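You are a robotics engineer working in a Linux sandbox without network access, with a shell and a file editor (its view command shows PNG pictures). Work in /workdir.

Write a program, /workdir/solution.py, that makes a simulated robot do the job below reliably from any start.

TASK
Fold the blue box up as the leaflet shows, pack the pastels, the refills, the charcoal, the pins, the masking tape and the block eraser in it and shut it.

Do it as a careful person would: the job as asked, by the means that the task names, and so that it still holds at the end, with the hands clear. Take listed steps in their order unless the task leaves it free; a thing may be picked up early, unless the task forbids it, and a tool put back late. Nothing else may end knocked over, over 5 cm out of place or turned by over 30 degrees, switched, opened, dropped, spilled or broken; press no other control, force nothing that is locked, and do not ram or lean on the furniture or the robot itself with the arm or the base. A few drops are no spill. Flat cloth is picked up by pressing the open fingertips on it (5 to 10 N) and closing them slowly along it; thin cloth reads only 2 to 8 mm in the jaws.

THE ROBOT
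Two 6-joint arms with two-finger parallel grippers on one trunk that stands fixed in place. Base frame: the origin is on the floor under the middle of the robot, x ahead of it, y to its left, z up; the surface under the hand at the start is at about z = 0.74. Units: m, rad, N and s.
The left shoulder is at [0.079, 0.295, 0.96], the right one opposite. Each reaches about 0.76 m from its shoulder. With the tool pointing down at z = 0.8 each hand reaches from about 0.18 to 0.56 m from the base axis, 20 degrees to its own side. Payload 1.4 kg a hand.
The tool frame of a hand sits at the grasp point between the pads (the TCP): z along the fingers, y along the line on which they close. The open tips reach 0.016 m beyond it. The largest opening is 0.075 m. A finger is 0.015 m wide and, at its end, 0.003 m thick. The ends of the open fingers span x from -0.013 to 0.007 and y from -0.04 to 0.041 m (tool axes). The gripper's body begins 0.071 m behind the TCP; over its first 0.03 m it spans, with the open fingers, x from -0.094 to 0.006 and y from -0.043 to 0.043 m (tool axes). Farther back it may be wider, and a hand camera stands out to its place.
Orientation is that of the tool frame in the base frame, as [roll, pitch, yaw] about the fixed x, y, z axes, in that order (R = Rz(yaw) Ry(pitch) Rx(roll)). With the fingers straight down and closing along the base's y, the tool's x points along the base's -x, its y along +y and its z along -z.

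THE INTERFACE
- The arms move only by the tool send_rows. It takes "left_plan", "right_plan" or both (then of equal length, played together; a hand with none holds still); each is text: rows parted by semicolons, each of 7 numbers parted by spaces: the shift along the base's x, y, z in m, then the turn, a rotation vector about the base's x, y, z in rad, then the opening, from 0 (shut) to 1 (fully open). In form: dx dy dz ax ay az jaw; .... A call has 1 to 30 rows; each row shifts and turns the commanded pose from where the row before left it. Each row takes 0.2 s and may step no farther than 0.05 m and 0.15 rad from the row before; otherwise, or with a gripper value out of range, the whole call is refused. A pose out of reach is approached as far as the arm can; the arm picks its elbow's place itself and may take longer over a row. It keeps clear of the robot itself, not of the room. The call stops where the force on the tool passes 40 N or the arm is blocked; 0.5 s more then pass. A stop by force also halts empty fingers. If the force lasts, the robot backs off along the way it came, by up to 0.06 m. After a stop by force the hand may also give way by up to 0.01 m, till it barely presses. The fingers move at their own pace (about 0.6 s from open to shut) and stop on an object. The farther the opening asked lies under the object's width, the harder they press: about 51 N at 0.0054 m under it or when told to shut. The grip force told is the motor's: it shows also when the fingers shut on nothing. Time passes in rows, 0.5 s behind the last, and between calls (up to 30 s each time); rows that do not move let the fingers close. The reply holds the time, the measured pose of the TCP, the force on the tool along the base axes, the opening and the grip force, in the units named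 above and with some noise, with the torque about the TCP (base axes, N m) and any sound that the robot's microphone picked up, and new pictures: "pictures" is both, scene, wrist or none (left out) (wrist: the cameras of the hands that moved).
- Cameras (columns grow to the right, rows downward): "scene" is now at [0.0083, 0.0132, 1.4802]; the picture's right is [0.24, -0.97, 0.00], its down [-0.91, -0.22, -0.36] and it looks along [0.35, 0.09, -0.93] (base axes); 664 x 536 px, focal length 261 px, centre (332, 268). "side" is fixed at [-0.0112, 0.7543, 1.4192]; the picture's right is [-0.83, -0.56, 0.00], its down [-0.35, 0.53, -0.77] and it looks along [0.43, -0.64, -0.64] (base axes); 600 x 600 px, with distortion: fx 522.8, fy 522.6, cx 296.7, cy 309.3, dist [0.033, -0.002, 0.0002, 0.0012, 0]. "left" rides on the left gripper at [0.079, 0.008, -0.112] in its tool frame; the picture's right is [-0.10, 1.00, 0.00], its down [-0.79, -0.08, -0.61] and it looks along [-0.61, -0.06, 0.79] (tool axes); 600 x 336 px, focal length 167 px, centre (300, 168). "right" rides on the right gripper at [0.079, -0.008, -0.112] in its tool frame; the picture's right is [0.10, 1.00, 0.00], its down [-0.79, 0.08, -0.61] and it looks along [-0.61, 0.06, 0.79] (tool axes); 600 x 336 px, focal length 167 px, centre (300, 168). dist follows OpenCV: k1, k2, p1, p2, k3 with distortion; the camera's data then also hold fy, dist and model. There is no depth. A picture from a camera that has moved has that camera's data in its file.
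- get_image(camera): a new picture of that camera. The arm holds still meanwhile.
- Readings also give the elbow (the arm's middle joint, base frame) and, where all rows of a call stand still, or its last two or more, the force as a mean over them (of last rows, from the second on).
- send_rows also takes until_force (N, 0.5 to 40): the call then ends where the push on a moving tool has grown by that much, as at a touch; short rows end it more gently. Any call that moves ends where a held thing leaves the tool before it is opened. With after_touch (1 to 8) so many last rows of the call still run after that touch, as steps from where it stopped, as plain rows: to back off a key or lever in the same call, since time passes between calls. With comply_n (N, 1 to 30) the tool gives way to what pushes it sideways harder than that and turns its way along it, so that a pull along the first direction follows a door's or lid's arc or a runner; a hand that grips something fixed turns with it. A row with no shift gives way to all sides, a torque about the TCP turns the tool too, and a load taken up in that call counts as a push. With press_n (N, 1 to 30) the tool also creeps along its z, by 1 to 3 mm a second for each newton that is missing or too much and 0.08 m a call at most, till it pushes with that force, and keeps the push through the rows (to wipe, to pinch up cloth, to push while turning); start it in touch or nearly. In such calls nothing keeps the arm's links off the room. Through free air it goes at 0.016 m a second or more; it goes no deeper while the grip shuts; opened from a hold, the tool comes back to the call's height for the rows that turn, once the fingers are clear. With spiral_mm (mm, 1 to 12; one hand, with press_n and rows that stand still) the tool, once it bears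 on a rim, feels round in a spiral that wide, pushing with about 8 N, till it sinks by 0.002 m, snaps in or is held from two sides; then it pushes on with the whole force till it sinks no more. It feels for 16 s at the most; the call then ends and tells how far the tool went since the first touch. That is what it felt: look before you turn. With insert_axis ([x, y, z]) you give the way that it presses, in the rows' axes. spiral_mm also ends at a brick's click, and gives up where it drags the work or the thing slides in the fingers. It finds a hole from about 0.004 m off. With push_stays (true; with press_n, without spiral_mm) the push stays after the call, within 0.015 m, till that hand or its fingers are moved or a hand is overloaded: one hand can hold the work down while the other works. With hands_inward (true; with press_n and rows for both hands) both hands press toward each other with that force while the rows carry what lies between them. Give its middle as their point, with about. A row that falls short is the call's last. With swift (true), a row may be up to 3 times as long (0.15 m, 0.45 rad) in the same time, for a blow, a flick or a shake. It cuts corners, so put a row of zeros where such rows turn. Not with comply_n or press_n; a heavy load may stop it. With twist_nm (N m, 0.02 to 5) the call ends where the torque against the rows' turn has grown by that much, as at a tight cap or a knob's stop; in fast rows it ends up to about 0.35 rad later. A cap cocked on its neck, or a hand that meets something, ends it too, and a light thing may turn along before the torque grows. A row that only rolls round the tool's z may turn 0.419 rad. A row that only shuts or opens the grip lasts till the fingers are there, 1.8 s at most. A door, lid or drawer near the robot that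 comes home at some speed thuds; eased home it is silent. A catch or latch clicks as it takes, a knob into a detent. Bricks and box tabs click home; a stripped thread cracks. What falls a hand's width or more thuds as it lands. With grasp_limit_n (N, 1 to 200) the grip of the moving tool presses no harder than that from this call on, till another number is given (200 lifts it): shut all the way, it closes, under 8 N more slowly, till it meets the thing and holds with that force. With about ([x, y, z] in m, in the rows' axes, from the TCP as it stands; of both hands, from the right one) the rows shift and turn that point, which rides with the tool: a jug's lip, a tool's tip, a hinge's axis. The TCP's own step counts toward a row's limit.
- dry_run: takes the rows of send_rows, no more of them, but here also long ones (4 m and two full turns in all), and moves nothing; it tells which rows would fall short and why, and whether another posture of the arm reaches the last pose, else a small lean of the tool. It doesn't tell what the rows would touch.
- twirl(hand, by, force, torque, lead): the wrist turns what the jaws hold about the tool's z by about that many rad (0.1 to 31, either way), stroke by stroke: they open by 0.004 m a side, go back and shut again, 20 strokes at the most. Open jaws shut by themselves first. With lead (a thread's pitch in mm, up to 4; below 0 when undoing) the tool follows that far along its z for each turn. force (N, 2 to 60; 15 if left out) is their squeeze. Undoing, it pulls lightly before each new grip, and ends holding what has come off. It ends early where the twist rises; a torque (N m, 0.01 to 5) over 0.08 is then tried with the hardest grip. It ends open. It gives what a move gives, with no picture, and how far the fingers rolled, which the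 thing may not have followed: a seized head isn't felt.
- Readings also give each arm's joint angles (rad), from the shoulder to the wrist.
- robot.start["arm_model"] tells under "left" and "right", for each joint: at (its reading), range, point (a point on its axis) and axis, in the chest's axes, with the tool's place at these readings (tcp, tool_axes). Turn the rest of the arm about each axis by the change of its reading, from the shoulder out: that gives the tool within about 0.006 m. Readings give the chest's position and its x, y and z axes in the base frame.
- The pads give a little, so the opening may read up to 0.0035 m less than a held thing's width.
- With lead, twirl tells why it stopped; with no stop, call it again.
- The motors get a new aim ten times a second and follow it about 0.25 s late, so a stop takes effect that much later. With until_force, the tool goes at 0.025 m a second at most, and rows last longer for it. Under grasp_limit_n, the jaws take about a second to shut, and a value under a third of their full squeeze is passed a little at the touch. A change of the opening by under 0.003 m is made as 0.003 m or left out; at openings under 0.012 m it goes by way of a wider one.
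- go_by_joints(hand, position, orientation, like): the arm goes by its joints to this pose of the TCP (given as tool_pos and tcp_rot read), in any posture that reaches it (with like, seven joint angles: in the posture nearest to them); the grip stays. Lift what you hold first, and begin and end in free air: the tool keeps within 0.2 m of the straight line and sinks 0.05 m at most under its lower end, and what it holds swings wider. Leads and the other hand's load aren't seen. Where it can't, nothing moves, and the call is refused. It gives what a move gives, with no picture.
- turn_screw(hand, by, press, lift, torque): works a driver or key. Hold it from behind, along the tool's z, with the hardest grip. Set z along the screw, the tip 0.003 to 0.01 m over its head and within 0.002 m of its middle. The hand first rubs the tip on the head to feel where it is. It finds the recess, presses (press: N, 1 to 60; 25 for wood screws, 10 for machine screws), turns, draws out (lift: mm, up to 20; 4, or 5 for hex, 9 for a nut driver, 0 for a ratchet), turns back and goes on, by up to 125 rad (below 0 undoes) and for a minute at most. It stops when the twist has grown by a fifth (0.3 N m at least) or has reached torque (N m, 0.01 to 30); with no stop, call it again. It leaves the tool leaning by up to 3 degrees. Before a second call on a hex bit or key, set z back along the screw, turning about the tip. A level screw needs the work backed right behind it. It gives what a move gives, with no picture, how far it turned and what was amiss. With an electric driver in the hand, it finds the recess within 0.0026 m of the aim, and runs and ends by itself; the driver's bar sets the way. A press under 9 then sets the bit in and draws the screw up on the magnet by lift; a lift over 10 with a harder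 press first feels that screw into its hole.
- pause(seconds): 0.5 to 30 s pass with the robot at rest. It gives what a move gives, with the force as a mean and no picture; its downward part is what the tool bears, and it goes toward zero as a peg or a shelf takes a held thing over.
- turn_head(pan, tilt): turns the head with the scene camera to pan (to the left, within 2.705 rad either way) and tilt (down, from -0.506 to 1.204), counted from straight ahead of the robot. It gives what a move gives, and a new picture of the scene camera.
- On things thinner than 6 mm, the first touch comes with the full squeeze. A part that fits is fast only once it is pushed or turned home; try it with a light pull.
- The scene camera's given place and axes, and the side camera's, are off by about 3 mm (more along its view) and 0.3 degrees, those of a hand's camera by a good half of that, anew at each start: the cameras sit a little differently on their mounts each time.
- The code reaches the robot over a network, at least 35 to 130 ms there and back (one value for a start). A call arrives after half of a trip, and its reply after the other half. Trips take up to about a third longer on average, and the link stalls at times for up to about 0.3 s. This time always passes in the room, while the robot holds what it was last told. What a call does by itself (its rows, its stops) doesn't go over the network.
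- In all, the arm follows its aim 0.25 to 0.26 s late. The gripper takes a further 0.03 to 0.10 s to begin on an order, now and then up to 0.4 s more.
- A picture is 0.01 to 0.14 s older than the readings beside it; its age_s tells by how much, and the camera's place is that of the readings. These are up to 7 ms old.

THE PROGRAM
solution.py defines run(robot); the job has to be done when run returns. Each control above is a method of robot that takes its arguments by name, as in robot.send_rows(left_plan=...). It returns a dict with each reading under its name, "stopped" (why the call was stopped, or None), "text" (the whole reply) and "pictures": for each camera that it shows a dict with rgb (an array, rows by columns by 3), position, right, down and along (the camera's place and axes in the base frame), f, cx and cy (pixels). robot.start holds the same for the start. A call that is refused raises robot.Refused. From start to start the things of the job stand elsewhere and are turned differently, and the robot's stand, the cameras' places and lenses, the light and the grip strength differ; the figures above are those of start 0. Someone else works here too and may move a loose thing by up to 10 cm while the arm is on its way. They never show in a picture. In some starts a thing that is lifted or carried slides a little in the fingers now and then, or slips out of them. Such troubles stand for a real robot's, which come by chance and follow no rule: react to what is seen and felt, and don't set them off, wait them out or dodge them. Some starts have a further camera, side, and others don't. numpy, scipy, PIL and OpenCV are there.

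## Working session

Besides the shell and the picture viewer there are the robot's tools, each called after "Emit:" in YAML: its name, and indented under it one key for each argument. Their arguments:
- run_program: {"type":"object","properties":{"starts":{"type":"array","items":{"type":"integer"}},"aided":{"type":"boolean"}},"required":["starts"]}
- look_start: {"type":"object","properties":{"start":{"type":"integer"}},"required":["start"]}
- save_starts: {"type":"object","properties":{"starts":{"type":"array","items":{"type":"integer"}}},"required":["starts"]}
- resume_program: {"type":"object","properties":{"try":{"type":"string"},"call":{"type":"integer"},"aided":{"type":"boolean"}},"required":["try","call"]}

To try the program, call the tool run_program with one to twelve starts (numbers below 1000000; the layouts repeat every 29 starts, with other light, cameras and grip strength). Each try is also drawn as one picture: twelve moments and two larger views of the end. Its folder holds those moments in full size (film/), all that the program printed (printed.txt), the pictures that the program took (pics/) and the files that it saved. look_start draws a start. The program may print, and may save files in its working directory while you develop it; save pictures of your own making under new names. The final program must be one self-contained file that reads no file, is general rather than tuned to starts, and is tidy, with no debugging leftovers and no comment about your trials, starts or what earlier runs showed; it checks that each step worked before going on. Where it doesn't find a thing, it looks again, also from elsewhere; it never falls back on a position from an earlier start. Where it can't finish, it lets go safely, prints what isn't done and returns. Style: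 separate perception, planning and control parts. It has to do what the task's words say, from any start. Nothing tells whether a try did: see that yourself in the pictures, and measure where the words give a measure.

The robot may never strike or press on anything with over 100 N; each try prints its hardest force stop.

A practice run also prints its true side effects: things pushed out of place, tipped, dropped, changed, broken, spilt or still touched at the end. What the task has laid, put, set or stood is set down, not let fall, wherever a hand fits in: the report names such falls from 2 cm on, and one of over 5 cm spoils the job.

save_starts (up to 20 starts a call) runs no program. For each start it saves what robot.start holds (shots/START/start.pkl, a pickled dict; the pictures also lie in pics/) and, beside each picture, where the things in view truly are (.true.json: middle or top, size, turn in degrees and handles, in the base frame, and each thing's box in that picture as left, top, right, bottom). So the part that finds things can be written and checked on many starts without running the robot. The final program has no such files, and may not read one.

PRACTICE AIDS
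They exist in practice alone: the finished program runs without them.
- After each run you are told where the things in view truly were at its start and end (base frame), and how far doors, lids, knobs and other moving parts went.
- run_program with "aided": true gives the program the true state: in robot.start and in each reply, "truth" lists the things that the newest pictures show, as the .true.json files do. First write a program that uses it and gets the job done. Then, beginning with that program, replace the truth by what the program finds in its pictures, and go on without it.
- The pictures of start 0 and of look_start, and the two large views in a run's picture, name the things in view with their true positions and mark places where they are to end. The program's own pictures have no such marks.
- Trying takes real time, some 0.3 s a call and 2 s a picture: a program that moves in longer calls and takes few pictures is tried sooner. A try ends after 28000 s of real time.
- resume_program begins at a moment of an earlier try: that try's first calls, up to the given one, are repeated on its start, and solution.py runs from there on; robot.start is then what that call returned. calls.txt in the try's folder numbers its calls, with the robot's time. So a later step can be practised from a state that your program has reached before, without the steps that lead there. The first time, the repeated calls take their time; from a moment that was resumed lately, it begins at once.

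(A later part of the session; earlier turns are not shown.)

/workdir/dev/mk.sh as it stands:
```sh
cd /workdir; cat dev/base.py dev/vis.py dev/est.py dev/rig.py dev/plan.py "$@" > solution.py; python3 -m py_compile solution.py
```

```bash
cd /workdir; wc -l src/*; ls runs | tail -12; cat d2/mk.sh
```

```text
   110 src/a_geometry.py
   279 src/b_models.py
   586 src/c_perception.py
    90 src/d_items.py
   898 src/e_planning.py
   171 src/f_control.py
   257 src/g_workcell.py
   296 src/h_skills.py
   142 src/k_job.py
  2829 total
088_start68
088_start70
088_start71
088_start74
089_start69
089_start70
089_start71
089_start74
089_start75
089_start76
089_start77
089_start78
# mk.sh ["python settings"] : development build;  mk.sh final : the program itself
cd /workdir; python3 - "$1" <<'P'
import glob,sys
s='\n\n\n'.join(open(f).read().strip('\n') for f in sorted(glob.glob('src/[a-z]_*.py')))+'\n'
if sys.argv[1]!='final': s+=open('d2/hooks.py').read()+sys.argv[1]+'\n'
open('solution.py','w').write(s); compile(s,'solution.py','exec')
P
```

```bash
cd /workdir; cat src/k_job.py
```

```text
# ======================================================================================
# The job
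# ======================================================================================

def attempt(cell, ranges, skill, *arguments):
    """Try a skill; then, with the hands off, see how the creases that it moves have come to rest."""
    ran_through = True
    try:
        skill(cell, *arguments)
        cell.unhold()
    except Trouble as trouble:
        ran_through = False
        cell.let_go()
        if isinstance(trouble, Lost):
            cell.find_box(ranges=ranges)
    try:
        cell.measure(ranges)
    except Trouble:
        cell.let_go()
    return ran_through


def lift_panel(cell, name, enough=14):
    for _ in range(12):
        if cell.box.angles[name] >= enough:
            return True
        attempt(cell, {name: (0, 48, 8)}, pinch_up, name)
    return cell.box.angles[name] >= 0.75 * enough


def raise_panel(cell, name, peak, seconds, wanted, enough):
    """Bend a panel so far that it comes to rest at about the wanted angle."""
    for _ in range(6):
        if not lift_panel(cell, name):
            return False
        attempt(cell, {name: (0, 110, 10)}, sweep_over, name, peak, seconds)
        angle = cell.box.angles[name]
        if angle >= enough:
            return True
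        if angle > wanted - 25:
            peak = min(peak + (wanted - angle) / 0.6, 166)
    return cell.box.angles[name] >= enough - 6


def fold_ear(cell, name, peak, wanted, enough):
    for _ in range(5):
        attempt(cell, {name: (-10, 110, 10)}, turn_ear, name, peak)
        angle = cell.box.angles[name]
        if angle >= enough:
            return True
        if angle > wanted - 25:
            peak = min(peak + (wanted - angle) / 0.6, 170)
    return angle >= enough - 4


def lock_front_wall(cell):
    ranges = dict(zip(STRIP, [(0, 90, 15), (9, 81, 36), (8, 98, 18)]))
    for _ in range(5):
        if not is_raised(strip_angles(cell)):
            lift_panel(cell, "inner", 17)
        if attempt(cell, ranges, crack_strip):
            attempt(cell, ranges, tuck_strip)
        if is_locked(cell.box.angles):
            break
    else:
        return False
    cell.belief.expect_angles(dict(zip(STRIP, (89.5, 80, 99))), 1)
    for offset in (0, -45, 45):
        if cell.rig.clicks < 2:
            attempt(cell, {"front": (30, 90, 15)}, press_wall_top, offset)
    return is_locked(cell.box.angles)


def pack(cell, item):
    for _ in range(8):
        try:
            if item not in cell.packed and not cell.find_items(item):
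                continue
            if item not in cell.packed or not is_stowed(item, cell.packed[item]):
                stow(cell, item)
            if item in cell.packed and is_stowed(item, cell.packed[item]):
                return True
        except Trouble as trouble:
            cell.let_go()
            cell.note(item, None)
            if isinstance(trouble, Lost):
                cell.find_box()
    return item in cell.packed


def check_contents(cell):
    """Look the packed box over, and set right what has got in the way of the lid."""
    try:
        cell.look_inside(ITEMS)
    except Trouble:
        cell.let_go()
    return all(pack(cell, item) for item in ITEMS if not is_clear(item, cell.packed[item]))


def raise_back_wall(cell):
    ranges = {"back": (0, 60, 10), "lid": (0, 30, 15)}
    for _ in range(6):
        attempt(cell, ranges, lift_lid if cell.box.angles["back"] < 15 else push_lid_up)
        if cell.box.angles["back"] >= 33:
            return True
    return False


def shut_box(cell):
    ranges = {"back": (30, 90, 15), "lid": (0, 96, 12)}
    for _ in range(5):
        attempt(cell, ranges, close_lid)
        if cell.box.angles["back"] + cell.box.angles["lid"] > 172:
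            return True
    return False


STEPS = [
    *((f"raise the {side} side wall", raise_panel, side, 149, 5, 87, 83) for side in SIDES),
    ("lift the inner wall", lift_panel, "inner", 17),
    *((f"turn in the {side} front ear", fold_ear, f"{side} front ear", 146, 84, 74) for side in SIDES),
    *((f"turn in the {side} back ear", fold_ear, f"{side} back ear", 157, 91, 87) for side in SIDES),
    ("lock the front wall", lock_front_wall),
    *((f"fold the {side} lid wing", raise_panel, f"{side} wing", 152, 5, 89, 85) for side in SIDES),
    ("fold the lid flap", raise_panel, "flap", 136, 0, 66, 56),
    *((f"pack the {item.name}", pack, item) for item in ITEMS),
    ("check the contents", check_contents),
    ("raise the back wall", raise_back_wall),
    ("shut the lid", shut_box)]


def run(robot):
    cell, left = Workcell(robot), list(STEPS)
    try:
        cell.get_ready()
        while left and left[0][1](cell, *left[0][2:]):
            del left[0]
        cell.park(*HANDS)
    except (Trouble, Unfinished) as reason:
        print("Stopped:", reason)
        cell.let_go()
    print("Not done: " + "; ".join(step[0] for step in left) if left else "The box is packed and shut.")
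```

```bash
cd /workdir; cat src/h_skills.py
```

```text
# ======================================================================================
# Skills
# ======================================================================================

def drag(cell, grip, goal):
    """Draw the flat blank over the table, in short strokes, since the fingers slip on it."""
    cell.travel({hand: above.on(cell.box) for hand, above in zip(HANDS, grip.pair(HOVER))})
    cell.look("left")
    for hand, pressing in zip(HANDS, grip.pair()):
        cell.place(hand, pressing.shifted(z=7))
        cell.touch(hand, pressing)
    for _ in range(8):
        far = length(goal.corners() - cell.box.corners()).max()
        if far < 10:
            break
        aim, paths = cell.box.toward(goal, min(1.3, 75 / far)), {}
        cell.go_both([grip.pair(10)], dwell=1)
        cell.go_both([grip.pair(), grip.pair(press=6)], step=4)
        for hand, pressing in zip(HANDS, grip.pair(press=6)):
            start, end = pressing.on(cell.box), pressing.on(aim)
            way = apply(end.pose, TIP) - apply(start.pose, TIP)
            force = start.force + 3.5 * way / max(length(way), 1)
            paths[hand] = [pressing.on(cell.box.toward(aim, share))._replace(force=force)
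                           for share in (0.02, 0.5, 1)] + [end, end.shifted(z=12)]
        cell.rig.move(paths, step=12)
        reached = cell.box.toward(aim, 0.66)
        cell.belief.expect_place((reached.x, reached.y, reached.yaw), 8)
        cell.go_both([grip.pair(HOVER)], dwell=1)
        cell.look("left", reaches=(24, 14, 7, 3))
    cell.go_both([grip.pair(HOVER + 20)])


def slide(cell, grip, goal):
    """Move the box over the table by one of its walls."""
    hand = grip.hand
    cell.approach(hand, grip.pose(HOVER, 48))
    cell.place(hand, grip.pose(gap=48))
    if cell.shut(hand, grip.pose(), 25) > 14:
        raise Trouble("the wall is not between the fingers")
    path = [grip.pose().shifted(z=3).on(cell.box.toward(goal, share)) for share in np.linspace(0, 1, 6)]
    cell.rig.move({hand: path + [grip.pose().on(goal)]}, step=14, turn=0.05, dwell=1)
    cell.belief.expect_place((goal.x, goal.y, goal.yaw), 5)
    cell.release(hand, grip.pose(gap=40), grip.pose(HOVER + 15, 40))
    cell.look(hand)


def prepare(cell, ways, shapes=(), spots=(), press=23):
    """Choose a way, slide the box if there is no room for any, and hold it down."""
    spots = [spot for spot in spots if spot[1] > -60 or cell.box.angles["front"] < 10]
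    for moves in range(4):
        plan = cell.planner.arrange(ways, shapes, spots, press, moves)
        if not plan.grip:
            break
        (drag if isinstance(plan.grip, Drag) else slide)(cell, plan.grip, plan.box)
    if plan.room < 0:
        raise Trouble("the arms have no room for it")
    if plan.hold:
        cell.hold_down(OTHER[plan.way.hand], plan.hold)
    return plan.way


def shapes_with(cell, *changes):
    return [cell.box.angles] + [cell.box.folded(change).angles for change in changes]


def pinch_up(cell, name):
    way = prepare(cell, pinches(name, max(cell.box.angles[name], 0)))
    hand = way.hand
    cell.approach(hand, way.above())
    cell.place(hand, way.lowered(16), way.lowered(9))
    cell.touch(hand, way.lowered(CARD))
    cell.go(hand, way.lowered(CARD, way.PRESS), step=4)
    gap = cell.shut(hand, way.shut(), 15)
    inset = way.inset(cell.tool(hand), gap)
    cell.go(hand, *way.rolling(inset, gap), turn=0.14)
    cell.go(hand, *way.leaving(inset, gap, cell.rig.arms[hand].gap), sudden=True, grasp_limit_n=200)
    cell.belief.expect_angles({name: 15}, 8)


def sweep_over(cell, name, peak, seconds):
    if name in SIDES:
        spots = lattice((0, -40, 40), (50, -50, 0, 100, -100, 150))
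    elif name == "flap":
        spots = lattice((0, -35, 35), (150, 100, 180))
    else:
        spots = lattice((0, -40, 40), (140, 100, 240, 50))
    way = prepare(cell, sweeps(name, cell.box.angles[name], peak),
                  shapes_with(cell, {name: 90}, {name: peak}), spots)
    hand = way.hand
    cell.approach(hand, way.above())
    cell.place(hand, way.beside(14, 3))
    cell.go(hand, way.beside(8, 0), way.at_angle(way.angle), dwell=1)
    rising, falling = way.bending()
    if "wing" in name:      # pushed so far from where it is held, the box gives way a little
        cell.go(hand, *rising, dwell=1)
        cell.belief.expect_angles({name: 80}, 10)
        cell.look(hand, 6, ranges={name: (30, 120, 10)})
        rising = []
    cell.go(hand, *rising, *falling, dwell=5 * seconds)
    cell.go(hand, *way.leaving())
    cell.belief.expect_angles({name: 0.57 * peak}, 8)


def turn_ear(cell, name, peak):
    side, end = np.sign(PANELS[name].hinge)
    spots = lattice((0, -50 * side, 50 * side), (40, 100, 150, 200) if end < 0 else (-40, -100, 170, 220))
    way = prepare(cell, ear_turns(name, cell.box.angles, peak),
                  shapes_with(cell, *({name: angle} for angle in (45, 90, 120, peak))), spots, 20)
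    hand = way.hand
    cell.approach(hand, way.around(HOVER))
    cell.place(hand, way.around())
    cell.shut(hand, way.pose(way.first, 0), 40)
    cell.go(hand, *way.turning(way.first, peak), dwell=20)
    cell.go(hand, *way.turning(peak, 90))
    cell.release(hand, way.pose(90, 22), way.pose(90, 22, HOVER))
    cell.belief.expect_angles({name: 0.57 * peak}, 8)


FLOOR_SPOTS = lattice((0, -40, 40), (35, 50, 62))


def strip_angles(cell):
    return tuple(cell.box.angles[name] for name in STRIP)


def crack_strip(cell):
    way = prepare(cell, cracks(strip_angles(cell)), shapes_with(cell), FLOOR_SPOTS)
    hand, approach, over = way.hand, way.approach(), (16, 8, 104)
    cell.approach(hand, approach[0])
    cell.place(hand, approach[1])
    cell.go(hand, *approach[2:], step=12, dwell=1)
    if not 0.7 < cell.shut(hand, way.along(way.taken, way.HELD), 200) < 6:
        raise Trouble("the inner wall is not between the fingers")
    cell.go(hand, *way.bending(way.taken, over, way.HELD, 250), dwell=5)
    cell.go(hand, *way.bending(over, way.FLATTENED, way.HELD + 2, -100))
    cell.go(hand, *way.regripping(), step=14)
    for lap in (-9, -6.5, -4):
        cell.go(hand, way.along(way.UPRIGHT, lap, 12, -60), sudden=True, dwell=2)
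        short = way.beyond(cell.tool(hand)) - lap
        if abs(short) > 1:
            cell.go(hand, way.along(way.UPRIGHT, lap - short, 12, -60), dwell=1)
        cell.shut(hand, way.along(way.UPRIGHT, lap, 0, 0), 200)
        cell.go(hand, *way.bending(way.UPRIGHT, way.LEANING, lap, 380), dwell=1)
        if way.bend(cell.tool(hand)) > 20:
            break
        cell.go(hand, *way.bending(way.LEANING, way.UPRIGHT, lap, 0))
    else:
        raise Trouble("the wall top does not bend")
    cell.go(hand, *way.bending(way.LEANING, (45, 75, 0), lap, 300),
            *way.bending((45, 75, 0), (16, 112, 0), lap, 250), dwell=15)
    cell.go(hand, *way.bending((16, 112, 0), (76, 48, 0), lap, 30))
    cell.release(hand, *(way.along((60, 55, 0), beyond, 25).opened(37) for beyond in (lap, 55)))
    cell.belief.expect_angles(dict(zip(STRIP, (42, 50, 25))), 5)


def tuck_strip(cell):
    shapes = shapes_with(cell, *(dict(zip(STRIP, (90, angle, angle))) for angle in (45, 90)))
    way = prepare(cell, tucks(), shapes, FLOOR_SPOTS, 18)
    hand = way.hand
    cell.approach(hand, way.start().shifted(0, -10, 50))
    cell.place(hand, way.start())
    cell.go(hand, *way.raising(), step=12)
    cell.go(hand, *way.rolling(), step=12, dwell=2)
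    if cell.shut(hand, way.clamp(14), 200) > 12.5:
        raise Trouble("the inner wall does not come home")
    for grip in (15, 22):
        if cell.rig.clicks < 2:
            cell.shut(hand, way.clamp(26), 9)
            cell.shut(hand, way.clamp(26, 5), grip)
            cell.go(hand, way.clamp(24, grip + 4), way.clamp(20, grip + 7), step=2, dwell=2)
    cell.release(hand, way.clamp(18).opened(37), way.clamp(86).opened(37))


def press_wall_top(cell, offset):
    way = prepare(cell, wall_presses(offset))
    cell.approach(way.hand, way.pose(HOVER + 20))
    cell.place(way.hand, way.pose(60))
    cell.go(way.hand, way.pose(49), way.pose(49), way.pose(press=28), step=4)
    cell.go(way.hand, way.pose(), way.pose(HOVER + 20))


def hold_front_wall(cell, way, moment=0):
    cell.approach("right", way.holding(HOVER + 12, 35))
    cell.place("right", way.holding(gap=35))
    if not 4 < cell.shut("right", way.holding(), 200) < 14:
        raise Trouble("the front wall is not between the fingers")
    cell.hold("right", way.holding(force=(0, -8), moment=moment))


def lift_lid(cell):
    way = prepare(cell, lid_ways(LidLift, cell.box.angles, (25, 15, 35)))
    hold_front_wall(cell, way, 500)
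    cell.approach("left", way.pose(way.back, 75, 30))
    cell.place("left", way.pose(way.back, gap=30))
    cell.shut("left", way.pose(way.back), 25)
    cell.go("left", *(way.pose(back, lift=1.3) for back in np.linspace(way.back, 50, 8)[1:]), dwell=3)
    cell.go("left", *map(way.pose, (41, 32, 24)))
    cell.release("left", way.pose(24, gap=30), way.pose(24, 65, 30))
    cell.belief.expect_angles({"back": 22, "flap": way.flap - 3}, 8)


def push_lid_up(cell):
    way = prepare(cell, lid_ways(LidPush, cell.box.angles, (25, 15, 35)))
    hold_front_wall(cell, way, 300)
    cell.approach("left", way.keys()[0])
    cell.place("left", way.pose(way.back, 30))
    cell.go("left", *(way.pose(back, push=1.3) for back in np.linspace(way.back, 94, 10)), dwell=15)
    cell.go("left", *map(way.pose, (80, 65, 50)), way.pose(48, 25), way.keys()[-1])
    cell.belief.expect_angles({"back": 39}, 8)


def close_lid(cell):
    way = prepare(cell, lid_ways(LidClose, cell.box.angles, (0, 10)))
    hold_front_wall(cell, way)
    cell.approach("left", way.start())
    cell.place("left", way.spanning(way.back, way.lid, out=12))
    cell.holds.clear()
    cell.go_both(way.raising(), step=15)
    cell.go_both(way.handing_over(), dwell=1)
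    cell.go_both(way.lowering(), step=10, dwell=1)
    cell.place("right", *way.withdrawing())
    cell.belief.expect_angles({"back": 88, "lid": way.AJAR, "flap": way.flap}, 4)
    cell.look("right", 6)
    way = replace(way, flap=cell.box.angles["flap"])
    cell.go_both([way.ready()], dwell=1)
    for hand in HANDS:
        cell.rig.settle(hand)
    cell.go_both(way.tucking(), step=8, dwell=1)
    cell.go_both(way.pressing(), step=10, dwell=1)
    cell.go_both([(way.spanning(90, 90).shifted(0, 15, 30).opened(OPEN), way.pointing((-110, 90)))])
    cell.belief.expect_angles({"back": 89, "lid": 91, "flap": 88}, 5)



def come_over(cell, item):
    """Bring a hand right over an item.  Returns the way to stow it, with the grasp where the item lies."""
    for _ in range(3):
        ways = cell.planner.stows(item, cell.spots)
        if not ways:
            raise Trouble(f"no hand gets at the {item.name}")
        way, planned = prepare(cell, ways), cell.spots[item]
        cell.park(OTHER[way.hand])
        cell.travel({way.hand: replace(way.grasp, spot=planned).above().on(cell.box)})
        if not cell.see_item(cell.view(way.hand), item, planned):
            break
        if max(offset(item, cell.spots[item], planned)) < 15:
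            return replace(way, grasp=replace(way.grasp, spot=cell.spots[item]))
    raise Trouble(f"no sign of the {item.name}")


def fetch(cell, item, grasp):
    """Take an item up.  Returns the gap of the fingers on it."""
    hand, around = grasp.hand, grasp.pose(grasp.spare)
    cell.place(hand, around.shifted(z=HOVER - 20), around.shifted(z=20))
    near = cell.box.pose @ grasp.spot
    seen = locate_item(cell.view(hand), item, cell.ground, near)
    if seen is not None and length(seen[:2, 3] - near[:2, 3]) > grasp.spare / 2 + 2:
        raise Trouble(f"the {item.name} is no longer between the fingers")
    cell.go(hand, around, step=8, dwell=1)
    if apply(cell.tool(hand), TIP)[2] > apply(around.pose, TIP)[2] + 5:
        raise Trouble("a finger has landed on something")
    cell.go(hand, grasp.pose(4), dwell=1)
    cell.go(hand, grasp.pose(4).opened(0), sudden=True, dwell=5, grasp_limit_n=15)
    gap = cell.rig.arms[hand].gap
    if not item.size[2] - 5 < gap < grasp.width + 6:
        raise Trouble(f"the fingers have no proper hold of the {item.name}")
    cell.go(hand, grasp.pose(4).opened(0).shifted(z=HOVER), step=18, carrying=True)
    return gap


def set_down(cell, hand, waypoint, gap):
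    """Lower what the fingers hold at this gap, and let go of it."""
    held = waypoint.opened(0)
    cell.place(hand, held.shifted(z=HOVER - 15), held.shifted(z=24), step=18, carrying=True)
    if cell.rig.arms[hand].gap < gap - 6:
        raise Slipped("the fingers are empty")
    cell.go(hand, held, step=6, dwell=2)
    cell.release(hand, waypoint)
    cell.go(hand, waypoint.shifted(z=25), waypoint.shifted(z=HOVER - 12), waypoint.shifted(z=HOVER).opened(OPEN),
            step=18, dwell=2)


def stow(cell, item):
    way = come_over(cell, item)
    hand, arm = way.hand, cell.rig.arms[way.hand]
    gap = fetch(cell, item, way.grasp)
    try:
        cell.approach(hand, way.pose(HOVER).opened(0), carrying=True)
        set_down(cell, hand, way.pose(), gap)
    except Trouble:
        if arm.opening == 0 and arm.gap > gap - 6:
            cell.travel({hand: way.grasp.pose(7).shifted(z=HOVER).opened(0).on(cell.box)})
            set_down(cell, hand, way.grasp.pose(7), gap)
        raise
    if not cell.see_item(cell.look(hand), item, item.home):
        raise Trouble(f"no sign of the {item.name}")
```

```bash
cd /workdir; cat src/g_workcell.py; cat src/d_items.py
```

```text
class Lost(Trouble):
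    """The box is not where it was last seen."""


class Unfinished(Exception):
    """The job cannot go on."""


class Workcell:
    """Ties looking, planning and moving together.  Its waypoints are in the box frame."""

    def __init__(self, robot):
        self.rig = Rig(robot)
        self.belief = self.rig.belief
        self.ground = None
        self.hand_cameras = {}      # in the tool frame, each with its pixels that the fingers leave free
        self.holds = {}             # the waypoint with which a hand holds the box
        self.loose = {}             # where the items outside the box were last seen, in the base frame
        self.packed = {}            # and those inside, in the box frame
        self.first_sight = {}       # of each item: the picture, and its spot there

    @property
    def box(self):
        return self.belief.box

    @property
    def planner(self):
        return Planner(self.belief, self.ground)

    def tool(self, hand):
        return invert(self.box.pose) @ self.rig.tool(hand)

    @property
    def spots(self):
        return {**{item: invert(self.box.pose) @ spot for item, spot in self.loose.items()}, **self.packed}

    # ---- moving

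    def go(self, hand, *waypoints, **options):
        """A hand that holds the box meanwhile leans against what the other one pushes."""
        paths = {hand: [waypoint.on(self.box) for waypoint in waypoints]}
        for holder, hold in self.holds.items():
            paths.setdefault(holder, [
                hold._replace(pose=self.rig.aim(holder), force=hold.force - waypoint.force * [0.8, 0.8, 0])
                for waypoint in paths[hand]])
        self.rig.move(paths, **options)

    def go_both(self, pairs, **options):
        self.rig.move({hand: [waypoint.on(self.box) for waypoint in path]
                       for hand, path in zip(HANDS, zip(*pairs))}, **options)

    def place(self, hand, *waypoints, **options):
        """Go through free air and come to rest right on the last waypoint."""
        self.go(hand, *waypoints, dwell=1, **options)
        self.rig.settle(hand)

    def touch(self, hand, waypoint):
        """Feel for the surface under a waypoint, which tells how high the fingertips truly are."""
        arm, height = self.rig.arms[hand], TABLE + apply(waypoint.pose, waypoint.at)[2]
        for _ in range(3):
            self.go(hand, waypoint.shifted(z=-5), step=5, dwell=1)
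            short = apply(self.rig.tool(hand), waypoint.at)[2] - (height - 5)
            self.belief.absorb_touch(hand, arm.angles, waypoint.at, height - 0.25 * max(short, 0))
            arm.goal = None
            if short > 2:
                break

    def shut(self, hand, waypoint, force):
        """The gap at which the fingers come to rest."""
        arm = self.rig.arms[hand]
        self.go(hand, waypoint, sudden=True, dwell=4, grasp_limit_n=force)
        before = np.inf
        while 12 < arm.gap < before - 0.7:
            before = arm.gap
            self.go(hand, waypoint, dwell=1)
        return arm.gap

    def release(self, hand, waypoint, *onward):
        least = min(self.rig.arms[hand].gap + 7, OPEN)
        self.go(hand, *(w.opened(max(w.gap, least)) for w in (waypoint,) * 3 + onward),
                sudden=True, grasp_limit_n=200)

    def travel(self, goals, **options):
        """To these waypoints, given in the base frame, by the joints."""
        self.rig.swing({hand: self.planner.route(hand, self.rig.postures(),
                                                 self.rig.readings_for(hand, goal.pose), goal.gap)
                        for hand, goal in goals.items()}, goals, **options)

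    def park(self, *hands):
        for hand in hands:
            if length(difference(self.rig.tool(hand), PARKED[hand].pose)[:3]) > 40:
                self.travel({hand: PARKED[hand]})

    def approach(self, hand, waypoint, **options):
        """Bring a hand near its work and see from there how the box lies."""
        if OTHER[hand] not in self.holds:
            self.park(OTHER[hand])
        self.travel({hand: waypoint.on(self.box)}, **options)
        self.look(hand)

    def hold(self, hand, waypoint):
        self.go(hand, waypoint, step=4)
        self.holds[hand] = waypoint.on(self.box)

    def hold_down(self, hand, waypoint):
        self.approach(hand, waypoint.shifted(z=HOVER))
        self.place(hand, waypoint.shifted(z=7))
        self.touch(hand, waypoint)
        self.hold(hand, waypoint)

    def unhold(self):
        for hand in list(self.holds):
            self.park(OTHER[hand])
            del self.holds[hand]
            here = self.rig.here(hand)
            here = here.opened(here.gap or 35)
            self.rig.move({hand: [here] * 3 + [here.shifted(z=8), here.shifted(z=HOVER - 7)]},
                          sudden=True, grasp_limit_n=200)

    def let_go(self):
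        """Loosen the fingers and draw the hands out, wherever they are."""
        holders, self.holds = self.holds, {}
        for hand in sorted(HANDS, key=lambda hand: hand in holders):
            for _ in range(3):
                here = self.rig.here(hand).opened(min(self.rig.arms[hand].gap + 18, OPEN))
                if here.pose[2, 3] > TABLE + 220:
                    break
                out = here.shifted(*(-40 * here.pose[:3, 2]))
                try:
                    self.rig.move({hand: [here] * 3 + [out, out.shifted(z=40)]},
                                  step=20, sudden=True, grasp_limit_n=200)
                    self.park(hand)
                    break
                except Trouble:
                    continue

    # ---- looking

    def view(self, name):
        picture = self.rig.call("get_image", camera=name)["pictures"][name]
        return View(name, picture, self.belief, self.rig.postures())

    def observe(self, views, **options):
        fit = observe_box(self.belief, views, **options)
        for arm in self.rig.arms.values():
            arm.goal = None
        return fit

    def look(self, hand, spread=3, **options):
        views = [self.view(hand)]
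        self.belief.loosen(spread)
        if self.observe(views, **options).refuted:
            self.belief.loosen(12)
            if self.observe(views, reaches=(28, 16, 8, 3)).refuted:
                raise Lost("the box is not where it was")
        return views[0]

    def find_box(self, swing=30, ranges=None):
        """Search the whole table with the head camera."""
        self.park(*HANDS)
        for pan in (0, 0.3, -0.3):
            self.rig.call("turn_head", pan=pan, tilt=1.1)
            view = self.view("scene")
            place = locate_box(view, self.box, self.box.yaw + np.arange(-swing, swing + 1, 3))
            if place:
                self.belief.expect_place(place, 8)
                self.observe([view], ranges=ranges)
                return view
        raise Unfinished("the box is nowhere to be seen")

    def measure(self, ranges):
        """Find the angles of some creases, and the place of the box, with the hands off it."""
        for search in (False, True):
            if search:
                self.find_box(ranges=ranges)
            views = []
            for _, hand, waypoint in self.planner.lookouts(ranges, self.hand_cameras):
                self.park(OTHER[hand])
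                self.travel({hand: waypoint})
                views.append(self.view(hand))
                self.belief.loosen(5)
                fit = self.observe(views, ranges=ranges)
                if fit.support() > 0.7 and all(fit.support(name) > 0.5 for name in ranges):
                    return
            if views and fit.support() > 0.6:
                return

    def note(self, item, spot):
        self.loose.pop(item, None)
        self.packed.pop(item, None)
        if spot is not None and is_inside(invert(self.box.pose) @ spot):
            self.packed[item] = invert(self.box.pose) @ spot
        elif spot is not None:
            self.loose[item] = spot

    def is_credible(self, view, item, spot):
        """A look-alike that lay there all along is not the item."""
        earlier, first = self.first_sight.get(item, (view, spot))
        return length(spot[:2, 3] - first[:2, 3]) < 20 or has_changed(view, earlier, spot)

    def find_items(self, wanted):
        """Search the table with the head camera and the box with the hands', till the wanted item shows."""
        self.park(*HANDS)
        for pan in (0, 0.4, -0.4):
            self.rig.call("turn_head", pan=pan, tilt=1.1)
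            view = self.view("scene")
            for item in ITEMS:
                if item == wanted or item not in self.spots:
                    spot = locate_item(view, item, self.ground, credible=partial(self.is_credible, view, item))
                    self.note(item, spot)
                    if spot is not None:
                        self.first_sight.setdefault(item, (view, spot))
            if wanted in self.spots:
                return True
        return self.look_inside([wanted]) == []

    def look_inside(self, items):
        """Note how these items lie in the box, and tell which don't show there."""
        for hand, waypoint in self.planner.overlooks():
            if items:
                self.park(OTHER[hand])
                self.travel({hand: waypoint})
                view = self.look(hand)
                items = [item for item in items if not self.see_item(view, item, self.packed.get(item, item.home))]
        return items

    def see_item(self, view, item, expected):
        """Whether an item shows where it is expected, or else in the box; its spot is noted."""
        near, to_box = self.box.pose @ expected, invert(self.box.pose)
        spot = locate_item(view, item, self.ground, near,
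                           lambda spot: length(spot[:2, 3] - near[:2, 3]) < 25 or is_inside(to_box @ spot))
        if spot is not None:
            self.note(item, spot)
        return spot is not None

    def get_ready(self):
        """Find the blank and the free table, and learn how the hands lie off their readings."""
        self.rig.swing({hand: [self.rig.readings_for(hand, PARKED[hand].pose)] for hand in HANDS}, PARKED)
        self.belief.expect_place((450, -50, 0), 100)
        self.ground = survey_ground(self.find_box(swing=75), self.box)
        for number, (u, v, height, tilt, turn) in enumerate(
                [(-20, 132, 120, 15, 0), (-60, 108, 80, 30, 40), (10, 144, 70, 20, -35)]):
            goals = {}
            for hand in HANDS:
                point = apply(self.box.pose, [u, 40 + v * SIDE[hand], height])
                aimed = hand_at(point, self.belief.chains[hand].bearing(point), tilt).pose
                spun = twisted(np.r_[ZERO, aimed[:3, 2] * turn * SIDE[hand] * DEG], point) @ aimed
                goals[hand] = Waypoint(spun, OPEN)
            self.rig.swing({hand: [self.rig.readings_for(hand, goals[hand].pose)] for hand in HANDS}, goals)
            views = [self.view(hand) for hand in HANDS]
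            for view in views:
                angles = self.rig.arms[view.name].angles
                observe_fingers(self.belief, view, angles)
                mount = invert(self.belief.chains[view.name].forward(angles)[0]) @ view.told.pose
                self.hand_cameras.setdefault(view.name, (replace(view.told, pose=mount), view.free))
            self.observe(views, reaches=(8, 4) if number else (25, 15, 8, 4))


# ---- the items -----------------------------------------------------------------------

ITEM_REACH = 54                                     # from the middle of a template to its border
VIVID = (2 * np.eye(3) - 1 / 3).astype(np.float32)  # makes hue count more than brightness
LEAST_LIKENESS = {"print": 0.3, "brand": 0.3, "core": 0.2, "label": 0.55, "sleeve": 0.55, "plain": 0.5}


def item_template(item, yaw, foot, sigma, step):
    """An item on a map at the height of its top, where its foot shows shifted.

    For each pixel: what comes from the item, the share of the ground, and two weights: one for
    the match, one for the band that tells the ground's colour.
    """
    grid = np.mgrid[-ITEM_REACH:ITEM_REACH + 1, -ITEM_REACH:ITEM_REACH + 1].astype(np.float32)
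    turn = about(Z, -yaw)[:2, :2].astype(np.float32)
    x, y = np.tensordot(turn, grid, 1)
    shifts = np.linspace(0, turn @ foot, 5)
    off = np.array([item.outside(x - dx, y - dy) for dx, dy in shifts])[..., None]
    top, whole = off[0], off.min(0)
    flank = 0.01 + 0.3 * item.paint(x - shifts[2, 0], np.full_like(y, item.size[1]))
    light = np.where(top < 0, item.paint(x, y), flank) * (whole < 0)
    light, share = np.split(blur(np.dstack([light, whole < 0]).astype(np.float32), sigma)[::step, ::step], [3], 2)
    weight = (0.85 * ramp(top, 2, -1) + 0.15 * ramp(whole, 8, 5))[::step, ::step]
    band = ramp(abs(whole - 5), 3, 1)[::step, ::step]
    return np.sqrt(light * share) @ VIVID, 1 - share, weight / weight.sum(), band / band.sum()


def weighed(image, kernel):
    """The weighted sums, channel by channel, for each place where the kernel fits in the image."""
    layers = cv2.split(image)
    kernels = itertools.cycle(cv2.split(kernel.astype(np.float32)))
    return np.dstack([cv2.matchTemplate(layer, next(kernels), cv2.TM_CCORR) for layer in layers])


def likeness(seen, free, template):
    """For each place the share of the picture's variance that the item, on plain ground, accounts for."""
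    light, clear, weight, band = template
    ground, power = weighed(seen, band), weighed(length(seen) ** 2, weight)[..., 0]
    bare = power + (ground * (ground * (weight * clear ** 2).sum() - 2 * weighed(seen, weight * clear))).sum(2)
    cross = (weighed(seen, weight * light) - ground * (weight * clear * light).sum((0, 1))).sum(2)
    own = (weight * light ** 2).sum()
    gain = np.clip(cross / own, 0.5, 1.4)
    misfit = bare - 2 * gain * cross + gain ** 2 * own
    variance = power - length(weighed(seen, weight)) ** 2
    return (variance - misfit) / (variance + 0.002) * ramp(weighed(free, weight)[..., 0], 0.4, 0.8)


def match_item(view, item, centre, level, reach, step, yaws):
    """(score, spot) of each fair match within reach of a centre."""
    height, soft = level + item.size[2], 1.5 + step / 2
    xs, ys = centre[:, None] + np.arange(-reach - ITEM_REACH, reach + ITEM_REACH + 1)
    seen, free = (np.sqrt(blur(from_above(image ** 2, view.camera, xs, ys, height), soft)[::step, ::step])
                  for image in (view.colour, view.free))
    ray = np.r_[centre, height] - view.camera.pose[:3, 3]
    foot = ray[:2] * item.size[2] / (ray[2] - item.size[2])
    sigma = np.hypot(soft, 0.75 * length(ray) / view.camera.focal)
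    yaws = [0] if item.round else yaws
    scores = np.array([likeness(seen @ VIVID, free, item_template(item, yaw, foot, sigma, step)) for yaw in yaws])
    best = scores.max(0)
    return [(best[row, column], frame(about(Z, yaws[scores[:, row, column].argmax()]),
                                      (*(centre + step * np.array([row, column]) - reach), level)))
            for row, column in np.argwhere((best == cv2.dilate(best, np.ones((9, 9)))) & (best > 0.05))]


def locate_item(view, item, ground, near=None, credible=lambda spot: True):
    """The spot of an item, anywhere on the table or near an expected one; None if it doesn't show."""
    def worth(match):
        return match[0] * (1 if near is None else 1 + 0.4 * ramp(length(match[1][:2, 3] - near[:2, 3]), 40, 15))

    centres = lattice((340, 620), range(-560, 561, 280)) if near is None else [near[:2, 3]]
    for lying in [item] + item.overturned:
        rough = [match for centre in centres
                 for match in match_item(view, lying, centre, TABLE + 4, 141, 3, range(0, 360, 12))
                 if credible(match[1])]
        fine = [match for _, spot in sorted(rough, key=worth)[-4:]
                for match in match_item(view, lying, spot[:2, 3], ground.level(spot[:2, 3]), 9, 1,
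                                        heading(spot[:2, 0]) + lattice((0, 180), range(-8, 9, 2)).sum(1))]
        view.fits = fine
        if fine and max(map(worth, fine)) > LEAST_LIKENESS[lying.pattern]:
            spot = max(fine, key=worth)[1]
            return spot if near is None or spot[:3, 0] @ near[:3, 0] > 0 else spot @ frame(about(Z, 180))
    return None


def has_changed(view, earlier, spot):
    """Whether a place looks different in two pictures."""
    xs, ys = spot[:2, 3, None] + np.arange(-12, 13, 2)
    now, then = (blur(from_above(v.colour, v.camera, xs, ys, spot[2, 3] + 10), 1.5) for v in (view, earlier))
    return length(now - then).mean() > 0.09
```

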